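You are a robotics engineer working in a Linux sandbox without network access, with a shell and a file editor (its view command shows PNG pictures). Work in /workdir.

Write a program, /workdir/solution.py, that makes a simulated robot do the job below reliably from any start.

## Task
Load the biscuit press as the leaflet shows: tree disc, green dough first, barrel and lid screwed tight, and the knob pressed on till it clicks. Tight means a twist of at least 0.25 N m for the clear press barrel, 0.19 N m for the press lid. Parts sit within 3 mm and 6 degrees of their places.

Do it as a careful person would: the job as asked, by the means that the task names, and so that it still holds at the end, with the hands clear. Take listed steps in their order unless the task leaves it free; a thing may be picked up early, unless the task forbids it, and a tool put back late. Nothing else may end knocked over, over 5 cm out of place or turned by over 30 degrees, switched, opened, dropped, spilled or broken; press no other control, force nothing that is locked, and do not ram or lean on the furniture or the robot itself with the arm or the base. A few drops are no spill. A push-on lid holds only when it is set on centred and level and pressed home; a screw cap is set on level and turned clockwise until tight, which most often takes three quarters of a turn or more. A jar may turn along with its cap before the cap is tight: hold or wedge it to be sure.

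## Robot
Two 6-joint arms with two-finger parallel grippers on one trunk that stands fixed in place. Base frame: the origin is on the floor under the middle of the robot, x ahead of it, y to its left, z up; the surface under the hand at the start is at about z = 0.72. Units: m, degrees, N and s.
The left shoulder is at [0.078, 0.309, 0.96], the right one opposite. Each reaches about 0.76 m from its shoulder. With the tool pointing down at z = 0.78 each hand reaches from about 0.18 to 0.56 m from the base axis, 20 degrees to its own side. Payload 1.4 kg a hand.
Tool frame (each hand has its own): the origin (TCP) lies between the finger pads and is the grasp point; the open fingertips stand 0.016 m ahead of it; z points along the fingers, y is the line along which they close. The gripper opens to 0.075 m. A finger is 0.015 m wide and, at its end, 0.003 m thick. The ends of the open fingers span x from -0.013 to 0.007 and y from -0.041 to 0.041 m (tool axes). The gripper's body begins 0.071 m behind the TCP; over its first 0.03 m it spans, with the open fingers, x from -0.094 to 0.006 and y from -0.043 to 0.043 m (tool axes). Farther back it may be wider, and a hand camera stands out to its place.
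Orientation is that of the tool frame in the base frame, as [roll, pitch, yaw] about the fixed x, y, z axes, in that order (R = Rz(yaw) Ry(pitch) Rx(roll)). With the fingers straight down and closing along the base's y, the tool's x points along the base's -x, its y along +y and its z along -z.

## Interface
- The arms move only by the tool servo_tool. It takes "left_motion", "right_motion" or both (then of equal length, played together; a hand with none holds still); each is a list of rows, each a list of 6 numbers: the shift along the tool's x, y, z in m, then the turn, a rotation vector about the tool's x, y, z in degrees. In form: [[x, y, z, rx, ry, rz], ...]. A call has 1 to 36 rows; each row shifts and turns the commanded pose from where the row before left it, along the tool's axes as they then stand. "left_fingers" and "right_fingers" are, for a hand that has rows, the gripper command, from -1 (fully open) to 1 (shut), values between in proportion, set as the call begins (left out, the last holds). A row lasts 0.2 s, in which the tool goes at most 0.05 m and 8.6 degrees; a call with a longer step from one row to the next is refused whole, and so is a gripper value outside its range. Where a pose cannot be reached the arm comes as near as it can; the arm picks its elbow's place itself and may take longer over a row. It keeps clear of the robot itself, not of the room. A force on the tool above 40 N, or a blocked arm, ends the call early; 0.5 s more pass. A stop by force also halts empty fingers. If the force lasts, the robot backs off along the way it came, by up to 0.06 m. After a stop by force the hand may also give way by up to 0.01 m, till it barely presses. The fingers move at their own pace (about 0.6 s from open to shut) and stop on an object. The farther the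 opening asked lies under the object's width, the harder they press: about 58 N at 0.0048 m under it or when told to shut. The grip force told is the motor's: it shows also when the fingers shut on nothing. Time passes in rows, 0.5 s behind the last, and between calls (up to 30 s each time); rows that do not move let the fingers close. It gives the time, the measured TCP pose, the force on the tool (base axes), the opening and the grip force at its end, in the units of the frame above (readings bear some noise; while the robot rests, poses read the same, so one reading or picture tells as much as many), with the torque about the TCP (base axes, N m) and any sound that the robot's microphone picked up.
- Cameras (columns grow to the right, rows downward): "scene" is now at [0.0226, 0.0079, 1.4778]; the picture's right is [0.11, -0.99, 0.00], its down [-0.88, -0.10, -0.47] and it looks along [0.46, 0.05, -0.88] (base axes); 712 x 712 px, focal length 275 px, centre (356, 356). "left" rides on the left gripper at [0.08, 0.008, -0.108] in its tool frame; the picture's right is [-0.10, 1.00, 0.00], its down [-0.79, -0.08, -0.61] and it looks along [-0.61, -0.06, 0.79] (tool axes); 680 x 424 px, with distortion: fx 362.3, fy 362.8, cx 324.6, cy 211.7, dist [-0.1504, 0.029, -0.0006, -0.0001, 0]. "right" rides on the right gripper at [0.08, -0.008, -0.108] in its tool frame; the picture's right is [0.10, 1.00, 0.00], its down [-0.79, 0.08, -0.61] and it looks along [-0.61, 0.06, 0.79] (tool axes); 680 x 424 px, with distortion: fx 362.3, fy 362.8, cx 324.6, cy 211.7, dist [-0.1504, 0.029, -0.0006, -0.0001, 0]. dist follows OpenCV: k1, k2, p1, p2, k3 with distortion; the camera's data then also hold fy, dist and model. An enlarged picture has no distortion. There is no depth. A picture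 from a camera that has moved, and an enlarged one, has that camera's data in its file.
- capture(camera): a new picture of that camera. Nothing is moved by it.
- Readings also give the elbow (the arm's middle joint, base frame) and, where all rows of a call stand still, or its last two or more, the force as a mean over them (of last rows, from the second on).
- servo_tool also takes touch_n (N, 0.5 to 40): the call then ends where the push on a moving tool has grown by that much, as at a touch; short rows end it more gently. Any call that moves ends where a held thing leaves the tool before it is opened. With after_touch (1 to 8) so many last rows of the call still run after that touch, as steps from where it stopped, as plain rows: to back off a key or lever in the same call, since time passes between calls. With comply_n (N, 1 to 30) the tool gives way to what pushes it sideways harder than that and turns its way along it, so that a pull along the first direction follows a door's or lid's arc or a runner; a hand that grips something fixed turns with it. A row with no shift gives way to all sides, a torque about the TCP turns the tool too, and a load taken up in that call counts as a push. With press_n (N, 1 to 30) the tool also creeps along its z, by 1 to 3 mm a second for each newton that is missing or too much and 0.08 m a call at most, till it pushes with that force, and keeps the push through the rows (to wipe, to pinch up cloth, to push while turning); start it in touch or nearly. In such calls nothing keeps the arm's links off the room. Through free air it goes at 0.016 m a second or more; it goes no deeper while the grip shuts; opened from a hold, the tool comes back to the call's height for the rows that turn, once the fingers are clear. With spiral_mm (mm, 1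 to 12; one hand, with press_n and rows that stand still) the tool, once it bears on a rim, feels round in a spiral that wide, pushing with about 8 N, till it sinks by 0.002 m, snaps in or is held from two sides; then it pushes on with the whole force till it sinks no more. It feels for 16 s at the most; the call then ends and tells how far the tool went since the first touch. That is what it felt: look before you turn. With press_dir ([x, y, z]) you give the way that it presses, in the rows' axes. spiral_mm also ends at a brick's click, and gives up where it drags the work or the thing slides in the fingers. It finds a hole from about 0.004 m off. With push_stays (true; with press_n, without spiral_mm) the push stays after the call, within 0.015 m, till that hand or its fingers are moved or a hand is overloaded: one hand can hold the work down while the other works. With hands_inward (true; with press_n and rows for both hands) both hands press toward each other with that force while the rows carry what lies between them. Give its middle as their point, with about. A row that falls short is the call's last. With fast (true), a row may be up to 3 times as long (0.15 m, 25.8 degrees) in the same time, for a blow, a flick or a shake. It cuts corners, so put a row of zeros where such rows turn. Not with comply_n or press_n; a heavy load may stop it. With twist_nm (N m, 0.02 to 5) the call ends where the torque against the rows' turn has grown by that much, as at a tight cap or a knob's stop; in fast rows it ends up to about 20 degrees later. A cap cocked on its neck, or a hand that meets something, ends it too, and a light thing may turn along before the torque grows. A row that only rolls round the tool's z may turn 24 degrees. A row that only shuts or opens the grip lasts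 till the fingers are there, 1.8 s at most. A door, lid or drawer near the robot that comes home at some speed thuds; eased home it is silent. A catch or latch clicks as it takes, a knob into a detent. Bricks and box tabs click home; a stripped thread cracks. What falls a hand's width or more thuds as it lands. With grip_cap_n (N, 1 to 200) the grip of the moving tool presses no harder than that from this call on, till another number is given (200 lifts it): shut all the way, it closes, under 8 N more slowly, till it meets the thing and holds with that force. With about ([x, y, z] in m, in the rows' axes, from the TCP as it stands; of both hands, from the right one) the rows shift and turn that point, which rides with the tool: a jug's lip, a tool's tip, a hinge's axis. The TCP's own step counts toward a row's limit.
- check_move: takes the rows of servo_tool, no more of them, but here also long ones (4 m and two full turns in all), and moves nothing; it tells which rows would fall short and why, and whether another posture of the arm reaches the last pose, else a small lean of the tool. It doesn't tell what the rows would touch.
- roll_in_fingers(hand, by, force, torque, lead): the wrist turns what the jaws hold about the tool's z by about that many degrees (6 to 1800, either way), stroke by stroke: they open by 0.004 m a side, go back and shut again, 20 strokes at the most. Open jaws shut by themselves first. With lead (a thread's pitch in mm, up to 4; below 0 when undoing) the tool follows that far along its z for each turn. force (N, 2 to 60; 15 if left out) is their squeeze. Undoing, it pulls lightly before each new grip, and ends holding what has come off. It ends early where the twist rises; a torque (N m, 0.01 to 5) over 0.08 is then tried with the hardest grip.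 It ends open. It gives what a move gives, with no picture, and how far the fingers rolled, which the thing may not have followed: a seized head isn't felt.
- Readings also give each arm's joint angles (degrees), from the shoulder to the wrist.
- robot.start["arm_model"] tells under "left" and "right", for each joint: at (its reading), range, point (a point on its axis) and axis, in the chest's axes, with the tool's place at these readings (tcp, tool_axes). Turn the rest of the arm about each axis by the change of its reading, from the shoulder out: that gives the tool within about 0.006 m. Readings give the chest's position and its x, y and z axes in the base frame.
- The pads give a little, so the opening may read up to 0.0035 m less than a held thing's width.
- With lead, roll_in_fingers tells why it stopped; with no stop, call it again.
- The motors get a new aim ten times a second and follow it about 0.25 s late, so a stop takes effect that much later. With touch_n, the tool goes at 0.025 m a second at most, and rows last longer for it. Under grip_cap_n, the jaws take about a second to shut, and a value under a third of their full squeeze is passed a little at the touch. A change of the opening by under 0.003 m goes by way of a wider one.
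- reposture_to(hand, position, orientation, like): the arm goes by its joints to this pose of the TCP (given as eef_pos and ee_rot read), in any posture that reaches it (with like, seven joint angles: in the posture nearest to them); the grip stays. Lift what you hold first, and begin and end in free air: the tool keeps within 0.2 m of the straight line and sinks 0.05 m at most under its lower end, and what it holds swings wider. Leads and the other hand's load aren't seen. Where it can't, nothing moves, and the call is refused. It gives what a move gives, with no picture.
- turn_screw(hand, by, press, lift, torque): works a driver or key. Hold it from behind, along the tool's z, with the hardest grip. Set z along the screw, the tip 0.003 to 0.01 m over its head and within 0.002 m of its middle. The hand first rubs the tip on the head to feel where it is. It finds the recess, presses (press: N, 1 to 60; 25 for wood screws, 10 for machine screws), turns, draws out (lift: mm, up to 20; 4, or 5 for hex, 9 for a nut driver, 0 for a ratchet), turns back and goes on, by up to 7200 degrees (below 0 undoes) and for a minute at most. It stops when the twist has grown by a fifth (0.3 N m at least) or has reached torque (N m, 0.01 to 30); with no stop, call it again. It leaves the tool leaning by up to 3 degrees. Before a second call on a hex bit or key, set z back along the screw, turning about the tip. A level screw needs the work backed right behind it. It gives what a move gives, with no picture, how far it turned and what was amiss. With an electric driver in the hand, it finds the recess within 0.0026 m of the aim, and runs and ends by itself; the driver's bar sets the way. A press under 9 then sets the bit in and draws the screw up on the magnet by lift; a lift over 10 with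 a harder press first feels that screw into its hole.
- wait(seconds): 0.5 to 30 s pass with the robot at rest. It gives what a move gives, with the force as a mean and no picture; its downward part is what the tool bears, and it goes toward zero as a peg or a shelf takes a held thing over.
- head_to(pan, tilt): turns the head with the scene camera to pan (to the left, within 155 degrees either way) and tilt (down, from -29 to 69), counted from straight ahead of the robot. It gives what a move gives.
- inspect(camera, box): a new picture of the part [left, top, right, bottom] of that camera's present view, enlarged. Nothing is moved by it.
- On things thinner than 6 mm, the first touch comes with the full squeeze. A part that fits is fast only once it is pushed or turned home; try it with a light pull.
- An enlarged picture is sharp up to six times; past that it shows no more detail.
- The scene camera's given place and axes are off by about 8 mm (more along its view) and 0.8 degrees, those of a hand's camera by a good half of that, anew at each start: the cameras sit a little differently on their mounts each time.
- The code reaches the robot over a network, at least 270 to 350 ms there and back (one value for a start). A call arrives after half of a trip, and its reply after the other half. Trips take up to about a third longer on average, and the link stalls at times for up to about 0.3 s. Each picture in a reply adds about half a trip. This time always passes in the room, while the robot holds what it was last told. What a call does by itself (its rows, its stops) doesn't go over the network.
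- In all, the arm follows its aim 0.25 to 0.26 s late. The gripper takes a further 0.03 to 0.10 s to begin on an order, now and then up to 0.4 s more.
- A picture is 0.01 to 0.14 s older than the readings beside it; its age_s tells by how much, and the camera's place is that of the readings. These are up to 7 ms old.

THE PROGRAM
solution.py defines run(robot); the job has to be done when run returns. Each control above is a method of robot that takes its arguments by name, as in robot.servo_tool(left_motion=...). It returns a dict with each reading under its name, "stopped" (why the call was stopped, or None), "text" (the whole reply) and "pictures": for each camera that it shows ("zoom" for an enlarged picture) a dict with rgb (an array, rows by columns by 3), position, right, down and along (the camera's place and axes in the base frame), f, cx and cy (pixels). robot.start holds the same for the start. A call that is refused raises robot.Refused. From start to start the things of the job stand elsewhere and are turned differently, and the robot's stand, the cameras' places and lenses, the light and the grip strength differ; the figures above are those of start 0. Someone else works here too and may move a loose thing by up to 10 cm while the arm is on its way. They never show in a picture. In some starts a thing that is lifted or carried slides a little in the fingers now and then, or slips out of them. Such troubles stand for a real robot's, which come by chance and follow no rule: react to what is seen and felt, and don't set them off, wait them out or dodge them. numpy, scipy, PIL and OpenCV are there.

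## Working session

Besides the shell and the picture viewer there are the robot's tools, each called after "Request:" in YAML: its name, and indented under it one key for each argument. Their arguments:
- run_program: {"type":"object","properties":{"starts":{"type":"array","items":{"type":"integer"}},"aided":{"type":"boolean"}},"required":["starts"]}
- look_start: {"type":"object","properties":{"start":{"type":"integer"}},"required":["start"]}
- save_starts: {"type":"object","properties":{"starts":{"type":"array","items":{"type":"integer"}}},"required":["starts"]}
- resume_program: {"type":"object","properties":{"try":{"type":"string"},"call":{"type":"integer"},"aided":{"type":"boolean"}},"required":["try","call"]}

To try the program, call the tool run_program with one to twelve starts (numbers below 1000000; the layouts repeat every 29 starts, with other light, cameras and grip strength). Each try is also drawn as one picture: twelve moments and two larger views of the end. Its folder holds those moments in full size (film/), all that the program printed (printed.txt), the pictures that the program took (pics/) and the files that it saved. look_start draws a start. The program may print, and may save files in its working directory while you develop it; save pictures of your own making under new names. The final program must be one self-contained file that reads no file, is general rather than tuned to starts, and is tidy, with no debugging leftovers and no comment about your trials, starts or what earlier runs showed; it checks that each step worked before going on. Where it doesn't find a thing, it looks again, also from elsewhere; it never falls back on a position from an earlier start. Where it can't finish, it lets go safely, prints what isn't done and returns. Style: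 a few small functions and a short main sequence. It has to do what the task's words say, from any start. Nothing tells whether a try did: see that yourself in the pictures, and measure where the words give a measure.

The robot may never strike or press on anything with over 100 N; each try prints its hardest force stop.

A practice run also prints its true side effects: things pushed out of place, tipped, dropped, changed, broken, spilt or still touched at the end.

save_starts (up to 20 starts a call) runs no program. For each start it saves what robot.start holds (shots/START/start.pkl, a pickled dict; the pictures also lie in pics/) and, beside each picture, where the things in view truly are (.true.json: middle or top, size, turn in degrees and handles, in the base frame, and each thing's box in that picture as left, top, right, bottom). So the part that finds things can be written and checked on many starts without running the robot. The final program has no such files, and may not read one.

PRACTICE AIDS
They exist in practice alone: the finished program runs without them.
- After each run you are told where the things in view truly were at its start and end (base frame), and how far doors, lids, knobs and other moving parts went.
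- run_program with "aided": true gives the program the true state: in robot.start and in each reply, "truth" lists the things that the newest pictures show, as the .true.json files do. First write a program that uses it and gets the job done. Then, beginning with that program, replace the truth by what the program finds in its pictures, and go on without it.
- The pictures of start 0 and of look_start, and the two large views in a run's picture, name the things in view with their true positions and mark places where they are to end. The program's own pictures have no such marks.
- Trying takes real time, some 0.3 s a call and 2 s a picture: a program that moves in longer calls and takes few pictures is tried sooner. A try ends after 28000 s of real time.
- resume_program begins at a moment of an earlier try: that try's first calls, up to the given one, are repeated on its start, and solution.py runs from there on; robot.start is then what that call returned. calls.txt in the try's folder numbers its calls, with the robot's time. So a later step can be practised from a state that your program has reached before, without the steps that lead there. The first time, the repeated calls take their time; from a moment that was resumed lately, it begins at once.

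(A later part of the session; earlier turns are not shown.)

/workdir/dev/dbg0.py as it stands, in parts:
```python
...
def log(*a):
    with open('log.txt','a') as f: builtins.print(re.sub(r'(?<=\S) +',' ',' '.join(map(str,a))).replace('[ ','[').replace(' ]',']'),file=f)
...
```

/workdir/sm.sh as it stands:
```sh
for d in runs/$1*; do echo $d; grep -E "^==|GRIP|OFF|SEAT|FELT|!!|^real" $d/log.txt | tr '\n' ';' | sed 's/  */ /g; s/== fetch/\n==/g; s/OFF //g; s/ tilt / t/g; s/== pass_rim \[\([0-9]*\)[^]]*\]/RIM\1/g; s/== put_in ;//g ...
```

```bash
cd /workdir; python3 dev/sm.py 034
```

```text
034_start1 | foo l15down | tre l15 x2 z12.9 | bar r30down | bar r15 x32 
   !!@189 the barrel does not go in r15 x3 z21.2 | T z21. z21. z19.8 z18.3 z16.7 [66 63] z16.5 | gre l45 x3 z16. | cre l45 x6 z50. | plu l15 x10 z84.(1.,-1.7,t1.3,m0.93) | lid l15 x8 z109.8 | T z109.9 z109.9 z108.4 z106.8 z105.4 [48 56] z105.3 | kno r15 x6 z165.5 
   !!@671 !! done real 1051 cpu 70
034_start2 | foo l15down | tre l15 x2 z13. | bar l50down | bar l15 x3 z20.7 | T z20.4 z20.7 z19.2 z17.8 z16.2 [47 42] z16.2 | gre l15 x3 z16. | plu r25down | cre r50down | cre r15 x3 z50. | plu r15 x3 z84.6 | lid r15 x8 z109.5 | T z109.8 z109.4 z108. z106.5 z105. [45 58] z104.9 | kno r25 x3 z165.4 
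   !!@584 !! done real 942 cpu 88
034_start3 | foo l15down | tre l15 x2 z13.2 | bar l25down | bar l15 x3 z21.3 | T z20.9 z21.1 z19.6 z18.1 z16.7 [58 45] z16.6 | gre l15 x3 z16. | cre l15 x3 z50. | plu l45down | plu l15 x6 z83.7(1.2,-1.4,t1.4,m0.88) | lid r20 x7 z109.8 | T z110.1 z109.7 z108.3 z106.8 z105.1 [44 47] z105. | kno r15 x7 z165.3 
   !!@547 !! done real 959 cpu 93
034_start4 | foo r5down | tre l45 x2 z12.5(0.8,1.4,t0.9,m0.97) | bar l15 x3 z21.1 | T z20.8 z21. z19.6 z18.1 z16.6 [50 58] z16.5 | gre r30 x3 
   !!@240 the green is not seen in its place z16. | cre l15 x3 z50. | plu r15 x3 z85.8 | lid r15 <364:stopped in row 13 (right hand): the held thing left the tool; the commanded p> 
   !!@364 the right arm was stopped | lid r15 x8 z109.9 | T z110. z109.8 z108.3 z106.7 z105.3 [47 52] z105.4 | kno l10 x3 z165.3 
   !!@558 !! done real 875 cpu 70
034_start5 | foo l30down | tre l20 x3 z12.9 | bar r15 x3 z20.9 | T z20.6 z20.8 z19.3 z17.8 z16.4 [70 43] z16.4 | gre l25 x3 z16. | cre l15 x4 z50. | plu r15 x9 z85.7 | lid r15 x7 z109.5 | T z109.9 z109.8 z108.1 z106.8 [41] z105.3 [41 61] z105.3 | kno r15 x3 z165.6 
   !!@511 !! done real 873 cpu 82
034_start6 | foo r15down | tre l25 x2 z13.3 | bar r15 x6 z20.8 | T z20.4 z20.7 z19.2 z17.7 z16.3 [52 51] z16.2 | gre l45 x29 z16. | cre l15 x3 z50. | plu r45down | plu r15 x6 z84.9 | lid r15 x7 z109.7 | T z109.6 z109.8 z108.3 z106.9 z105.3 [46 45] z105.3 | kno r20 x4 z165.9 
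   !!@625 !! done real 1060 cpu 98
```

View /workdir/runs/034_start1/film.png

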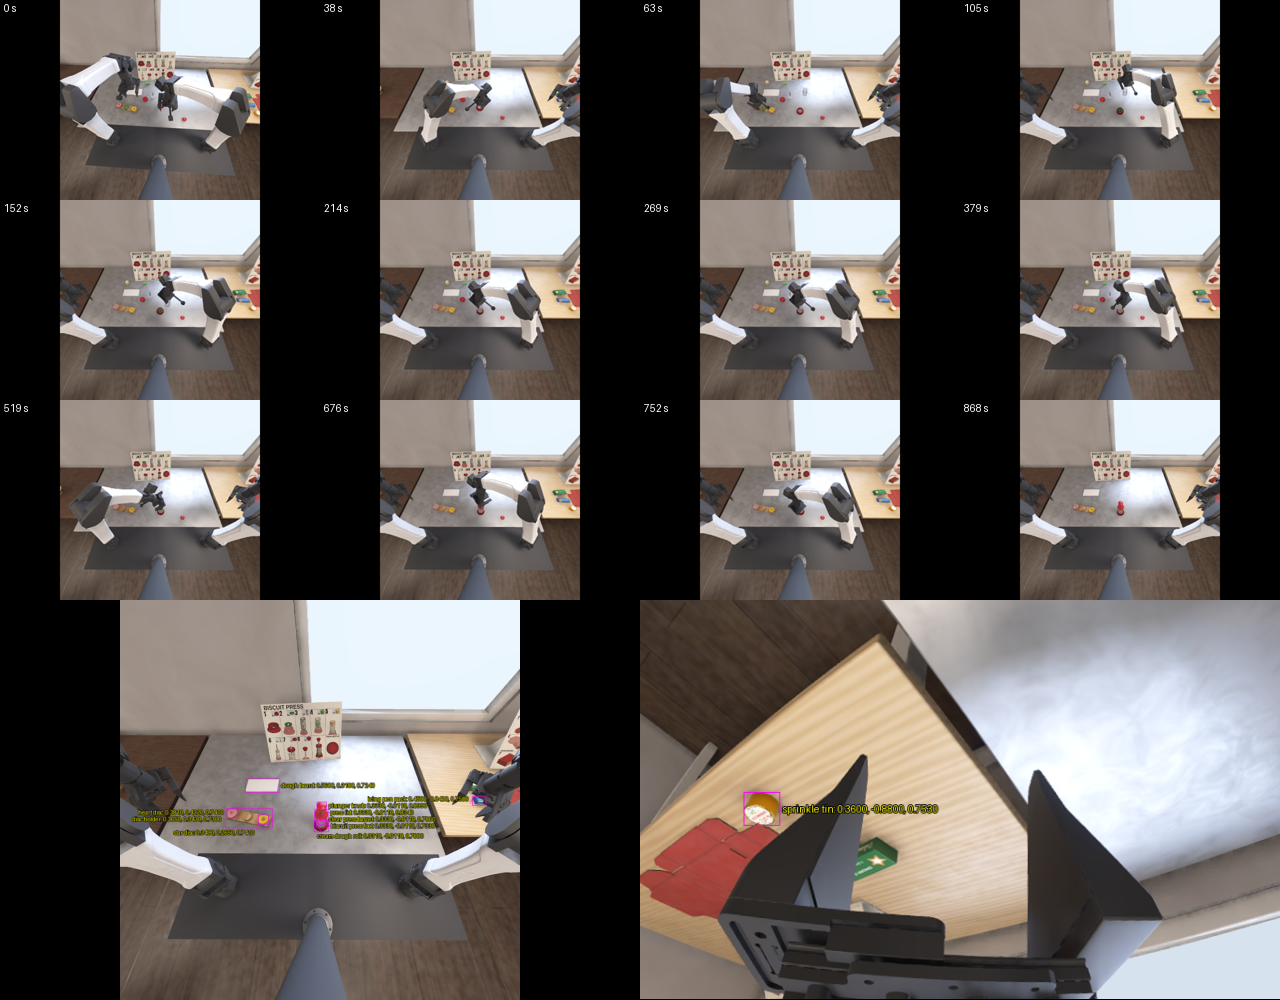

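```bash
cd /workdir; cat > lg2.sh <<'E'
# lg2.sh RUN from to : log lines between call numbers
awk -v a=$2 -v b=$3 '{ if (match($0,/^#[0-9]+/)) n=substr($0,2,RLENGTH-1)+0; if (n>=a && n<=b) print }' runs/$1/log.txt | sed "s/ T\[[^]]*\]//; s/{'[a-z_]*': \(-\?[0-9.]\{3\}\)[0-9]*}/f\1/; s/^ *//; s/ dough roll//; s/ t[0-9]*\.[0-9] / /" | cut -c1-${4:-170}
E
sh lg2.sh 034_start1 100 132
```

```text
#101 r [374.1 -84.5 985.2] F[1 1 -1] w46.4 g59 |barrel [373, -73, 948] y-113.0 t1
#103 r [373.8 -83.7 862.9] F[2 1 1] w46.4 g60 |barrel [374, -72, 826] y-112.0 t1
see@104 barrel [395.1 -71.6 773.] a[-0.3 -0.6] m0.68 d [0.5 -0.2 0.2]
see@104 foot [363.5 -5.6 716.7] a[-0.3 0.3] m0.69 d [-1.5 2.1 0.8]
see@104 press [363.5 -5.6 716.7] a[-0.3 0.3] m0.71 d [0. -0. 0.]
drift [24.7 -7. -4.1] -> [24.2 -3.8 -3.1] offs [0. -0. -0. -5.5 0.3 -0.5]
#106 r [346.4 -21.5 849.4] F[-3 -3 -1] w46.4 g59 |barrel [344, -7, 812] y-112.0 t0
see@107 barrel [364.5 -5.2 759.4] a[0. 0.5] m0.69 d [-0. -0.1 0.1]
see@107 press [363.7 -4.3 716.4] a[0.3 0.2] m0.69 d [-0.8 0.2 -0.6]
OFF [0.7 -0.7 43.1] tilt 0.4
== pass_rim [25.8 1.3 4.]
#109 r [344.7 -21.2 836.8] F[1 0 0] w46.4 g59 |barrel [342, -7, 800] y-113.0 t0
see@110 barrel [363.2 -4.8 746.9] a[-0. 0.2] m0.69 d [-0. -0. 0.]
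see@110 press [364.4 -4.3 716.4] a[0.1 0.2] m0.65 d [0.7 -0.1 0.]
OFF [-1.3 -0.5 30.5] tilt 0.1
#111 r [344.7 -21.6 834.1] F[-1 -2 -1] w46.4 g60 |barrel [341, -7, 797] y-113.0 t1
#112 r [345.8 -21.3 834.1] F[-1 -2 -1] w46.4 g59 |barrel [342, -6, 797] y-113.0 t0
see@113 barrel [364.1 -4.8 744.2] a[0.1 0.3] m0.69 d [0. 0. -0.]
see@113 press [365. -4.5 716.3] a[0.3 0.2] m0.67 d [0.6 -0.2 -0.1]
OFF [-1. -0.1 27.9] tilt 0.3
#115 r [348.9 -19.8 831.1] F[-1 -2 6] w46.4 g59 |barrel [345, -3, 795] y-113.0 t1
see@116 barrel [368.2 -2.3 741.6] a[0.8 -0.3] m0.70 d [-0. 0. -0.]
see@116 press [365.5 -5.7 716.] a[0.2 0.3] m0.68 d [0.5 -1.1 -0.3]
OFF [2.5 3.5 25.6] tilt 0.8
#118 r [347.4 -21.4 834.4] F[-1 -1 -2] w46.4 g59 |barrel [343, -6, 797] y-112.0 t0
#119 inspect |barrel [343, -6, 798] y-112.0 t0
see@119 barrel [365.9 -4.8 744.6] a[0.2 0.3] m0.69 d [-0. -0. 0.]
see@119 press [365.5 -5.3 715.8] a[0.2 0.3] m0.66 d [-0. 0.4 -0.1]
OFF [0.2 0.6 28.7] tilt 0.1
#120 inspect |barrel [344, -6, 798] y-112.0 t0
see@120 barrel [365.9 -4.8 744.6] a[0.2 0.2] m0.70 d [0. 0. -0.]
see@120 press [365.4 -5.4 715.8] a[0.3 0.3] m0.66 d [-0.1 -0.1 -0.]
OFF [0.3 0.7 28.7] tilt 0.1
#122 r [349.6 -19.1 831.4] F[0 1 6] w46.4 g59 |barrel [346, -3, 795] y-112.0 t1
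see@123 barrel [369.1 -1.5 742.] a[0.8 -0.4] m0.68 d [-0. 0. -0.]
see@123 press [365.4 -5.5 716.2] a[0.2 0.3] m0.66 d [0. -0.1 0.4]
OFF [3.5 4. 25.7] tilt 0.9
#125 r [349.1 -20.1 833.7] F[-2 -1 -1] w46.4 g59 |barrel [345, -4, 797] y-112.0 t1
see@126 barrel [368.3 -2.7 744.1] a[0.7 -0.2] m0.69 d [-0. 0. -0.]
see@126 press [365.9 -5.2 716.3] a[0.3 0.2] m0.67 d [0.5 0.3 0.]
OFF [2.3 2.7 27.9] tilt 0.6
#127 r [346.8 -22.2 835.2] F[0 0 -1] w46.4 g59 |barrel [343, -7, 798] y-112.0 t0
see@128 barrel [365.2 -5.6 745.3] a[0.2 0.3] m0.69 d [-0. -0. -0.]
see@128 press [365.7 -5.1 716.5] a[0.3 0.2] m0.64 d [-0.2 0.1 0.2]
OFF [-0.6 -0.4 28.9] tilt 0.1
#130 r [348.6 -20.7 831.2] F[0 0 5] w46.4 g59 |barrel [345, -4, 795] y-112.0 t1
see@131 barrel [367.8 -3.3 741.6] a[0.7 -0.2] m0.70 d [0. 0. 0.]
see@131 press [365.4 -5.7 716.1] a[0.2 0.3] m0.68 d [-0.3 -0.6 -0.3]
OFF [2.3 2.4 25.5] tilt 0.7
```

```bash
cd /workdir; sh sm.sh 034_start6 | grep "^== green" | cut -c1-900; sh sm.sh 034_start1 | grep "^== plunger" | cut -c1-400;  sh sm.sh 034_start5 | grep "^== plunger" | cut -c1-400; sh sm.sh 034_start3 | grep "^== plunger kn" | cut -c1-400; sh lg2.sh 034_start4 229 275 | grep -v "^#"
```

```text
== green; GRIP l 45 s51; [0.9 6.7 128.1] t1.1;RIM114; [-0.7 0.5 117.6] t0.3; [-0.9 -0.3 114.6] t0.2; [-1.7 1.8 120.9] t7.9; [-1. 1.6 112.] t5.4; [0.5 -0.2 115.8] t4.2; [0.4 -1. 114.8] t0.4; [-0.6 1.5 113.6] t1.7; [1.6 -1.5 112.] t1.2; [0.4 0.7 119.2] t0.4; [0.6 1.2 113.5] t0.5; [-0.4 5.8 113.9] t1.5; [0.7 -5. 113.1] t1.0; [-2.7 -0.4 116.9] t0.2; [-0. -0.1 119.2] t0.2; [-0.1 6.4 111.8] t1.1; [1. 6.1 113.9] t1.6; [2.3 -3.2 114.2] t1.9; [0.1 -1.9 119.2] t0.5; [-2.2 -0.8 118.] t0.2; [-0.5 -0.7 118.7] t0.1; [-1.5 0.6 113.3] t0.5; [-1.2 1.3 113.6] t1.5; [-0. -2. 113.4] t1.1; [-0.3 1. 118.] t2.1; [1.1 1.5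 114.6] t0.4; [1.7 0.8 111.] t0.2; [-0.1 0.2 118.5] t0.3; [-1.5 5.2 111.3] t1.0; SEAT [-0. 0. 16.] t0.0 0.85; GRIP l 20 s57;
== plunger; GRIP l 15 s58; [-1.4 -0.5 129.9] t0.0;RIM114; [-1. 0.1 117.4] t0.3; [-1.2 -0.9 119.6] t0.2; [0.3 -0.6 119.9] t0.1; [2.1 -2.5 114.1] t3.0; [4.2 -4.3 120.3] t1.2; [0.7 0.6 117.] t0.1; [0.5 0.8 118.2] t0.1; [0.7 0.4 118.5] t0.1; [-0.2 0.6 105.7] t0.1; SEAT [1. -1.7 84.] t1.3 0.93; GRIP l 15 s56;
== plunger knob; GRIP r 15 s57; [-0.5 0.1 195.4] t0.4;RIM177; [-0.4 0.7 181.3] t0.2; [3. 4.4 178.4] t1.5; [2.4 3.7 182.8] t1.2; [-0. 0.1 182.4] t0.2; [-0.5 -0.9 169.5] t0.2; SEAT [0.3 0.5 165.5] t0.3 0.92;!! done;real 1051 cpu 70;
== plunger; GRIP r 15 s59; [2.2 -1.4 132.2] t0.2;RIM114; [-0.1 -0.2 116.6] t0.2; [2.4 1.7 113.1] t6.7; [10.4 8.4 117.5] t0.5; [-3.1 -3.3 119.9] t1.9; [1.1 0.1 118.7] t0.2; [-1. 0.1 117.6] t0.1; [-0.3 -0.2 118.6] t0.1; [-0.3 -0.4 103.6] t0.2; SEAT [-0.8 -0.7 85.7] t0.2 0.88; GRIP r 15 s57;
== plunger knob; GRIP r 15 s58; [3.4 -0.4 193.5] t0.5;RIM177; [0. -0.3 181.2] t0.3; [-0. 0. 170.8] t0.3; SEAT [0.1 0.4 165.6] t0.1 0.99;!! done;real 873 cpu 82;
== plunger knob; GRIP r 15 s58; [-3.2 -1.8 194.6] t0.3;RIM177; [-0.9 0.9 181.6] t0.1; [-0.4 0.2 182.6] t0.2; [3. 4.1 178.3] t1.2; [3.6 4.7 183.7] t1.0; [-0.4 0.4 180.7] t0.4; [-0.6 -0.6 171.2] t0.3; SEAT [0.2 0.6 165.3] t0.1 0.97;!! done;real 959 cpu 93;
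see@230 green [305.2 11.5 837.] a[-0.2 0.1] m0.95 d [-0. -0.2 0.1]
see@230 press [306.2 12.2 720.8] a[0.3 0.1] m0.79 d [0.7 -0.6 0.5]
OFF [-1.1 -0. 116.2] tilt 0.6
see@233 green [306.3 12. 826.6] a[-0.2 0.4] m0.93 d [-0. -0.1 0.]
see@233 press [306.3 11.9 720.2] a[0.3 0.2] m0.82 d [0.1 -0.3 -0.6]
OFF [-0.3 0.7 106.4] tilt 0.6
see@236 press [306.4 12.1 720.7] a[0.3 0.1] m0.84 d [0.1 0.2 0.5]
DOUGH 0.04
see@241 foot [305.1 11.9 720.3] a[0.2 0.1] m0.74 d [0.5 -0.5 -0.6]
see@241 press [305. 12. 720.2] a[0.1 0.3] m0.75 d [-0.1 0. -0.2]
drift [-9.2 -0.5 0.9] -> [-7.6 -1.4 0.3] offs [0. 0. 0. 0.7 2.2 2.2]
see@242 press [306.2 11.6 720.4] a[0.1 0.1] m0.79 d [0.1 0. 0.1]
DOUGH 0.38
!! load green: the green dough roll is not seen in its place
survey@275 cream96 plunger90 lid94 knob91 star100 heart100 foot60
```

```bash
cd /workdir && ls && wc -l src/*.py && cat mk.sh && cat src/1_geometry.py src/2_shapes.py
```

```text
__pycache__
dev
lg.sh
lg2.sh
mk.sh
mkx.sh
pics
runs
shots
sm.sh
solution.py
src
start0
tmp
   83 src/1_geometry.py
  134 src/2_shapes.py
  202 src/3_vision.py
  209 src/4_hand.py
  126 src/5_plan.py
  172 src/6_bench.py
  329 src/7_job.py
 1255 total
cat src/[1-9]*.py dev/dbg0.py dev/dbg1.py $1 > solution.py
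python3 -m py_compile solution.py
"""Loads the biscuit press: tree disc, barrel, green dough, cream dough, plunger, lid, knob.

All parts are solids of revolution. They are found by fitting their outlines to enlarged pictures: first
from the head, then from the hand, which sees the part it holds and the place it goes to in one picture.
Lengths are in m and angles in degrees; a pose is a pair (position, rotation matrix) in the base frame.
"""
import re
from collections import namedtuple

import cv2
import numpy as np
from scipy.spatial.transform import Rotation

TABLE = 0.72
UP = np.array([0.0, 0.0, 1.0])
MM = 0.001


class Trouble(Exception):
    """A step did not work."""


# ---------------------------------------------------------------- geometry

def norm(v):
    return np.linalg.norm(v, axis=-1)


def unit(v):
    return v / np.maximum(norm(v), 1e-12)[..., None]


def turn(vector):
    return Rotation.from_rotvec(np.array(vector, float), degrees=True).as_matrix()


def turn_of(R):
    return Rotation.from_matrix(R).as_rotvec(degrees=True)


def angle(a, b):
    return np.degrees(np.arctan2(norm(np.cross(a, b)), a @ b))


def swing(a, b):
    """The smallest rotation that takes direction a to direction b."""
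    return turn(unit(np.cross(a, b) + [1e-12, 0, 0]) * angle(a, b))


def flat(v):
    return v * [1, 1, 0]


def heading(v):
    return np.degrees(np.arctan2(v[1], v[0]))


def facing(yaw, lean=0.0):
    """The tool pointing down with its jaws level, then leaning so that it points toward yaw."""
    return turn([0, 0, yaw]) @ turn([0, 180 - lean, 0])


def chain(outer, inner):
    return outer[0] + outer[1] @ inner[0], outer[1] @ inner[1]


def camera_pose(picture):
    axes = np.array([picture["right"], picture["down"], picture["along"]]).T
    return np.array(picture["position"]), Rotation.from_matrix(axes).as_matrix()


def between(start, end, step, degrees=8.0):
    """Evenly spaced poses after start, up to end."""
    shift, twist = end[0] - start[0], turn_of(start[1].T @ end[1])
    n = int(np.ceil(max(norm(shift) / step, norm(twist) / degrees, 1)))
    return [(start[0] + shift * k / n, start[1] @ turn(twist * k / n)) for k in range(1, n + 1)]


def grid(spans, steps):
    axes = [np.arange(-int(span / step), int(span / step) + 1) * step for span, step in zip(spans, steps)]
    return np.stack(np.meshgrid(*axes), -1).reshape(-1, len(axes))


# ---------------------------------------------------------------- the parts

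OUTLINE, CREASE, RING = range(3)
RED, GREEN, CREAM = (0, 16, 0.42, 1), (120, 45, 0.22, 1), (41, 13, 0.2, 0.68)   # hue, its spread, saturation
YELLOW, PINK, REDDISH = (46, 14, 0.55, 1), (338, 22, 0.2, 0.62), (2, 11, 0.28, 1)


class Shape:
    """A solid of revolution: its half section as (radius, height) in mm, its sharp corners and printed rings."""

    def __init__(self, name, colour, section, creases=(), rings=()):
        self.name, self.colour, self.creases = name, colour, creases
        self.section, self.rings = np.array(section) * MM, np.array(rings) * MM
        self.radius, self.height = self.section.max(0)

    def radius_at(self, height):
        """The greatest radius from that height up."""
        return self.section[self.section[:, 1] >= min(height, self.height - 3 * MM), 0].max()

    def hit(self, eye, points):
        """For each point, the least t at which eye + t (point - eye) meets the surface."""
        (r0, z0), (r1, z1) = self.section.T, np.roll(self.section, -1, 0).T
        d = (points - eye)[..., None]
        across, toward, off = d[:, 0] ** 2 + d[:, 1] ** 2, d[:, 0] * eye[0] + d[:, 1] * eye[1], eye[:2] @ eye[:2]
        with np.errstate(all="ignore"):
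            t = (z0 - eye[2]) / d[:, 2]
            r = np.sqrt(across * t * t + 2 * toward * t + off)
            first = np.where((z0 == z1) & ((r - r0) * (r - r1) <= 0) & (t > 0), t, np.inf)
            slope = (r1 - r0) / (z1 - z0)
            r_eye, r_step = r0 + slope * (eye[2] - z0), slope * d[:, 2]
            a, b, c = across - r_step ** 2, toward - r_eye * r_step, off - r_eye ** 2
            for sign in (-1, 1):
                t = (sign * np.sqrt(b * b - a * c) - b) / a
                z = eye[2] + t * d[:, 2]
                first = np.where(((z - z0) * (z - z1) <= 0) & (t > 0) & (r0 + r1 > 0), np.minimum(first, t), first)
        return first.min(1)

    def lines(self, eye, spacing):
        """Rows of (radius, height, bearing, radial and upward run, corner number): all that may be a contour."""
        near, rows = np.arctan2(eye[1], eye[0]), []
        for i, (r, z) in enumerate([*self.section, *[(self.radius + 0.07 * MM, z) for z in self.rings]]):
            n = int(2 * np.pi * r / spacing)
            rows += [(r, z, near + 2 * np.pi * (k + 0.5) / n, 0, 0, i) for k in range(n)]
        for (r, z), (dr, dz) in zip(self.section, np.roll(self.section, -1, 0) - self.section):
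            graze = (r + dr / dz * (eye[2] - z)) / norm(eye[:2]) if dz and r + dr / 2 else 1
            n = round(np.hypot(dr, dz) / spacing) if abs(graze) < 1 else 0
            rows += [(r + dr * (k + 0.5) / n, z + dz * (k + 0.5) / n, near + side * np.arccos(graze), dr, dz, -1)
                     for side in (-1, 1) for k in range(n)]
        return np.array(rows)

    def contour(self, eye, spacing):
        """The contour seen from eye, in the part's frame: points, outward normals and kinds."""
        r, z, bearing, dr, dz, corner = self.lines(eye, spacing).T
        c, s = np.cos(bearing), np.sin(bearing)
        points = np.c_[r * c, r * s, z]
        along = np.where((corner >= 0)[:, None], np.c_[-s, c, dz], np.c_[dr * c, dr * s, dz])
        normals, distance = unit(np.cross(along, points - eye)), norm(points - eye)
        ahead, behind = self.hit(eye, points + normals * 3e-5), self.hit(eye, points - normals * 3e-5)
        normals[behind > ahead] *= -1
        front, back = (np.minimum(ahead, behind) - 1) * distance, (np.maximum(ahead, behind) - 1) * distance
        crease = np.isin(corner, self.creases) & (back > -0.2 * MM)
        kinds = np.where(corner >= len(self.section), RING, np.where(np.isinf(back), OUTLINE, CREASE))
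        keep = (kinds == RING) | (abs(front) < 2 * MM) & (crease | (back > 4 * MM))
        return points[keep], normals[keep], kinds[keep]

    def hides(self, eye, points):
        return (self.hit(eye, points) < 0.997) & (len(self.rings) == 0)


class Stack:
    """Parts on one axis, given as (shape, height of its underside), seen as one."""

    def __init__(self, parts):
        self.rings = np.concatenate([shape.rings + z for shape, z in parts])
        self.name, self.colour, self.parts = "press", None if len(self.rings) else RED, parts
        self.radius, self.height = np.max([(shape.radius, z + shape.height) for shape, z in parts], 0)

    def radius_at(self, height):
        return max(shape.radius_at(height - z) for shape, z in self.parts if height < z + shape.height + MM)

    def contour(self, eye, spacing):
        pieces = [(z, *shape.contour(eye - z * UP, spacing)) for shape, z in self.parts if shape in (FOOT, BARREL, LID)]
        points, normals, kinds = (np.concatenate(c) for c in zip(*[(p + z * UP, n, k) for z, p, n, k in pieces]))
        nearer = points + unit(eye - points) * 2 * MM
        keep = ~np.any([shape.hides(eye - z * UP, nearer - z * UP) for shape, z in self.parts], 0)
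        return points[keep], normals[keep], kinds[keep]

    def hides(self, eye, points):
        return np.any([shape.hit(eye - z * UP, points - z * UP) < 0.997 for shape, z in self.parts], 0)


DISC_SECTION = [(0, 0), (23.5, 0), (23.5, 2.5), (0, 2.5)]
ROLL_SECTION = [(0, 0), (17.3, 0), (18.4, 1.1), (18.75, 17), (18.5, 31.8), (17.8, 33.1), (16.5, 33.8), (0, 33.8)]
FOOT = Shape("press foot", RED, [(33, 0), (35.8, 0), (35.9, 3), (28.45, 12), (28.45, 25.8), (25.5, 25.8),
                                 (24.5, 24.8), (24.5, 14), (19, 14), (19, 8), (26, 8)], creases=(4, 5))
DISC, STAR, HEART = (Shape(name + " disc", colour, DISC_SECTION)
                     for name, colour in (("tree", GREEN), ("star", YELLOW), ("heart", PINK)))
BARREL = Shape("press barrel", None, [(20.5, 0.8), (23.3, 0), (23.8, 1), (23.8, 97), (23.3, 97.8), (20.5, 97)],
               creases=(5,), rings=range(19, 80, 10))
ROLLS = GREEN_ROLL, CREAM_ROLL = [Shape(name + " dough roll", colour, ROLL_SECTION)
                                  for name, colour in (("green", GREEN), ("cream", CREAM))]
PLUNGER = Shape("press plunger", None, [(0, 0), (19.9, 0), (19.9, 10), (19, 11), (6, 11), (6, 79.2), (3.9, 80),
                                        (3.8, 92), (2, 93.6), (0, 93.6)], creases=(2,))
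LID = Shape("press lid", RED, [(25, 0), (28, 0), (28, 14.2), (25.7, 16.9), (6.4, 16.9), (6.4, 9.4), (25, 9.4)], creases=(4,))
KNOB = Shape("plunger knob", RED, [(0, 0), (13, 0), (14.3, 11), (19, 13.5), (19, 21), (13.7, 25.2), (0, 25.5)],
             creases=(4,))


class Body(namedtuple("Body", "shape base axis match", defaults=(UP, 0.0))):
    """A part at a place: the middle of its underside, its axis, and the share of its contour that was seen."""

    def at(self, height):
        return self.base + self.axis * height

    @property
    def middle(self):
        return self.at(self.shape.height / 2)

    def carried(self, pose):
        return self._replace(base=pose[0] + pose[1] @ self.base, axis=pose[1] @ self.axis)

    def seen_from(self, pose):
        return self._replace(base=(self.base - pose[0]) @ pose[1], axis=self.axis @ pose[1])

    def contour(self, eye, spacing):
        R = swing(UP, self.axis)
        points, normals, kinds = self.shape.contour((eye - self.base) @ R, spacing)
        return points @ R.T + self.base, normals @ R.T, kinds

    def hides(self, eye, points):
        R = swing(UP, self.axis)
        return self.shape.hides((eye - self.base) @ R, (points - self.base) @ R)
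```

```bash
cd /workdir && cat src/3_vision.py
```

```text
# ---------------------------------------------------------------- seeing

FINGER_FACES = np.array([(1, 0, 0, 7.7), (0, 0, 1, 16.7), (-1, 0, 0.79, 19.5), (0, -1, 0, 0.5), (0, 1, 0.2, 6.6)])


def balanced(rgb):
    """The picture without the colour cast that its greyest pixels show."""
    some = rgb[::7, ::7].reshape(-1, 3) + 1.0
    some = some[(some.min(1) > 0.7 * some.max(1)) & (some.min(1) > 60) & (some.max(1) < 250)]
    cast = np.median(some / some.mean(1, keepdims=True), 0) if len(some) > 200 else 1
    return np.float32(rgb / cast)


class View:
    """An enlarged picture and the pose of its camera. `jaws` gives the tool's pose and opening, if it is in view."""

    def __init__(self, picture, pose, jaws=None):
        self.rgb = balanced(picture["rgb"])
        self.f, self.centre = picture["f"], np.array([picture["cx"], picture["cy"]]) - 0.5
        self.eye, self.R = pose
        self.size = np.array(self.rgb.shape[1::-1])
        self.jaws, self.maps = jaws, {}

    def pixels(self, points):
        v = (points - self.eye) @ self.R
        return v[..., :2] / np.maximum(v[..., 2:], MM) * self.f + self.centre

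    def pitch(self, point):
        """The length that one pixel covers at a point."""
        return max((point - self.eye) @ self.R[:, 2], 0.05) / self.f

    def toward(self, point, height):
        """The point at that height which is seen in the same direction."""
        return self.eye + (point - self.eye) * (height - self.eye[2]) / (point[2] - self.eye[2])

    def behind_fingers(self, points):
        (p, R, width), hidden = self.jaws, False
        limits = FINGER_FACES[:, 3] * MM + FINGER_FACES[:, 1] * width / 2
        for faces in (FINGER_FACES[:, :3] @ R.T, FINGER_FACES[:, :3] * [1, -1, 1] @ R.T):
            rate = (points - self.eye) @ faces.T
            t = (limits - faces @ (self.eye - p)) / (rate + 1e-12)
            hidden |= np.where(rate < 0, t, 0).max(1) < np.minimum(np.where(rate >= 0, t, 1).min(1), 1)
        return hidden

    def shows(self, points, others=()):
        uv = self.pixels(points)
        seen = ((uv > 4) & (uv < self.size - 5)).all(-1)
        if self.jaws:
            seen &= ~self.behind_fingers(points)
        for other in others:
            seen &= ~other.hides(self.eye, points)
        return seen

    def coloured(self, colour):
        if colour not in self.maps:
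            hue, spread, least, most = colour
            h, s, v = cv2.split(cv2.cvtColor(cv2.GaussianBlur(self.rgb, (0, 0), 0.8), cv2.COLOR_RGB2HSV))
            self.maps[colour] = np.float32((abs((h - hue + 180) % 360 - 180) < spread) & (s > least) & (s <= most) & (v > 25))
        return self.maps[colour]

    def grain(self, colour, blur):
        """Per pixel, the direction of edges and lines as (cos, sin) of the doubled angle, fading where there are none."""
        if (colour, blur) not in self.maps:
            image = self.coloured(colour) if colour else np.log(self.rgb[..., 1] + 30)
            image = cv2.GaussianBlur(image, (0, 0), 0.7)
            gx, gy = cv2.Sobel(image, -1, 1, 0), cv2.Sobel(image, -1, 0, 1)
            tensor = cv2.GaussianBlur(np.dstack([gx * gx - gy * gy, 2 * gx * gy, gx * gx + gy * gy]), (0, 0), 0.7)
            floor = 2.0 if colour else 3 * np.median(tensor[..., 2]) + 1e-3
            self.maps[colour, blur] = cv2.GaussianBlur(tensor[..., :2] / (tensor[..., 2:] + floor), (0, 0), blur)
        return self.maps[colour, blur]

    def busy(self, colour):
        """Per pixel, whether that colour or, with none, a good many edges are close by."""
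        if colour:
            return cv2.dilate(self.coloured(colour), np.ones((41, 41)))
        return np.float32(cv2.blur(norm(self.grain(None, 1.0)), (41, 41)) > 0.15)

    def bare(self):
        """Per pixel, whether it is as light, grey and even as the table top."""
        rgb = cv2.GaussianBlur(self.rgb, (0, 0), 1.2) + 10
        even = norm(cv2.morphologyEx(np.log(rgb), cv2.MORPH_GRADIENT, np.ones((4, 4)))) < 0.2
        return np.float32(even & (rgb.min(2) > 0.72 * rgb.max(2)) & (rgb.mean(2) > 0.58 * np.median(rgb)))


def sample(image, uv):
    return cv2.remap(image, uv.astype(np.float32), None, cv2.INTER_LINEAR)


def agreement(view, contour, shifts, colour, blur):
    """How well a contour runs along the picture's edges after each of the shifts, from -1 to 1."""
    points, normals, kinds = contour
    n = unit(view.pixels(points + normals * 1e-4) - view.pixels(points))
    doubled, scores = np.c_[n[:, 0] ** 2 - n[:, 1] ** 2, 2 * n[:, 0] * n[:, 1]], []
    for some in np.array_split(shifts, len(shifts) // 2000 + 1):
        uv = view.pixels(points + some[:, None])
        score = np.einsum("ijk,jk->i", sample(view.grain(colour, blur), uv), doubled) / len(points)
        scores.append(score * sample(view.coloured(colour), uv - n * (2 + 2 * blur)).mean(1) if colour else score)
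    return np.concatenate(scores)


def search(view, guess, shifts, step, others=()):
    """The guess, moved by the best of the shifts."""
    points, normals, kinds = guess.contour(view.eye, 4 * MM if guess.shape is BARREL else 2 * MM)
    keep = view.shows(points, others) & ((kinds == OUTLINE) | (guess.shape.colour is None))
    if keep.sum() < 15:
        return guess._replace(match=0.0)
    blur = max(0.5, round(step / view.pitch(guess.middle)) / 2)
    scores = agreement(view, (points[keep], normals[keep], kinds[keep]), shifts, guess.shape.colour, blur)
    return guess._replace(base=guess.base + shifts[scores.argmax()], match=scores.max())


def edge_offsets(view, uv, n, rings, reach):
    """Along each normal: how many pixels off the clearest edge (or dark line) lies, and how clear it is."""
    steps = np.arange(-np.ceil(reach) - 3, np.ceil(reach) + 3.1, 0.5)
    across = uv[:, None] + steps[:, None] * n[:, None]
    strip = np.mean([sample(view.rgb, across + k * n[:, None, ::-1] * [1, -1]) for k in (-1.5, -0.5, 0.5, 1.5)], 0)
    grey = strip[..., 1] + strip[..., 2]
    line = np.minimum(grey[:, :-10], grey[:, 10:]) / 2 + (grey[:, :-10] + grey[:, 10:]) / 4 - grey[:, 5:-5]
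    clear = np.where(rings[:, None], line, norm(strip[:, 7:-3] - strip[:, 3:-7]))
    before, peak, after, steps = clear[:, :-2], clear[:, 1:-1], clear[:, 2:], steps[6:-6]
    peaks = np.maximum(peak, 0) * ((peak >= before) & (peak >= after))
    best = np.arange(len(uv)), np.argmax(np.sqrt(peaks) * np.exp(-0.5 * (steps / reach) ** 2), 1)
    fine = (before - after)[best] / np.minimum((before + after - 2 * peak)[best], -1e-6)
    return steps[best[1]] + 0.25 * np.clip(fine, -1, 1), peaks[best]


def snap(view, contour, pivot, reach, play, tilted):
    """The small shift and turn about pivot that lay a contour on the picture's edges, and the share that fits.

    play gives how far the result may stray (m, degrees); tilted is the turn already used up."""
    points, normals, kinds = contour
    uv = view.pixels(points)
    n = (view.pixels(points + normals * 1e-4) - uv) / 1e-4
    offsets, clear = edge_offsets(view, uv, unit(n), kinds == RING, reach)
    J = np.c_[normals, np.radians(np.cross(points - pivot, normals))] * norm(n)[:, None]
    prior, x = np.repeat(2 / np.array(play), 3) ** 2, np.zeros(6)
    for scale in np.geomspace(reach, max(reach / 5, 0.4), 8):
        w = clear ** 2 / (clear ** 2 + 50) / (1 + ((offsets - J @ x) / scale) ** 2) ** 2
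        x = np.linalg.solve((J.T * w) @ J + np.diag(prior), (J.T * w) @ offsets - prior * np.r_[0, 0, 0, tilted])
    return x[:3], x[3:], np.mean((abs(offsets - J @ x) < np.maximum(0.7, 0.2 * MM * norm(n))) & (clear > 4))


def fit(view, guess, slack=2 * MM, play=(0.02, 10), others=()):
    """The body near the guess whose contour lies on the picture's edges."""
    body, pitch = guess, view.pitch(guess.middle)
    for reach in np.geomspace(max(slack / pitch, 3), 2, 6):
        contour = body.contour(view.eye, max(3 * pitch, MM))
        keep = view.shows(contour[0], others)
        if keep.sum() < 15:
            return guess._replace(match=0.0)
        tilted = turn_of(swing(guess.axis, body.axis))
        shift, twist, match = snap(view, [c[keep] for c in contour], body.middle, reach, play, tilted)
        axis = turn(twist) @ body.axis
        body = Body(body.shape, body.middle + shift - axis * body.shape.height / 2, axis, match)
    return body


def refine(view, guess, slack, play, others=()):
    """Like fit, but not misled by printed rings, which also fit one ring higher or lower."""
    found = [fit(view, guess, slack, play, others)]
    if len(guess.shape.rings):
        found += [fit(view, found[0]._replace(base=found[0].at(k * 10 * MM)), MM, play, others) for k in (-1, 1)]
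    return best(found)


def best(bodies):
    return max(bodies, key=lambda body: body.match)


def locate(view, guess, spread, depth, others=()):
    """Finds a part up to `spread` beside the guess and up to `depth` before or behind it."""
    step = max(spread / 20, 0.6 * MM)
    shifts = grid([spread, spread, depth], [step, step, 4 * MM]) @ swing(UP, guess.middle - view.eye).T
    return refine(view, search(view, guess, shifts, step, others), 1.5 * MM + step, (0.02, 10), others)


def seek(view, guess, spread, others=()):
    """Finds a part close to the guess or else up to `spread` and some degrees off it."""
    found = locate(view, guess, 0.008, 0.004, others)
    for tilt in sorted(grid([7, 7, 0], [7, 7, 1]), key=norm):
        if found.match < 0.6:
            found = best([found, locate(view, guess._replace(axis=turn(tilt) @ guess.axis), spread, spread / 2.5, others)])
    return found


def scan(view, models, cells):
    """Shifts the models all over the cells, each 8 cm square; returns the places that fit, the likeliest first."""
    shape, shifts = models[0].shape, grid([0.04, 0.04, 0], [2 * MM, 2 * MM, 1])
    busy, rough = view.busy(shape.colour), []
    for guess in [model._replace(base=model.base + cell) for model in models for cell in cells]:
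        some = shifts[sample(busy, view.pixels(guess.middle + shifts)[None])[0] > 0.5]
        rough += [search(view, guess, some, 1.5 * MM)] if len(some) else []
    rough = sorted(rough, key=lambda body: -body.match)[:4 if shape.colour else 12]
    play = 0.015, 25 if shape in ROLLS or len(models) > 1 else 3
    pairs = [(body, refine(view, body, 2 * MM, play)) for body in rough if body.match > 0.2]
    for body, _ in sorted(pairs, key=lambda pair: -pair[1].match)[:2 if len(shape.rings) else 0]:
        along = unit(view.toward(body.middle, body.base[2]) - body.base)
        pairs += [(body, refine(view, body._replace(base=body.base + along * k * MM), 2 * MM, play))
                  for k in (-18, -12, -6, 6, 12, 18)]
    return [body for _, body in sorted(pairs, key=lambda pair: -pair[0].match - 2 * pair[1].match)]
```

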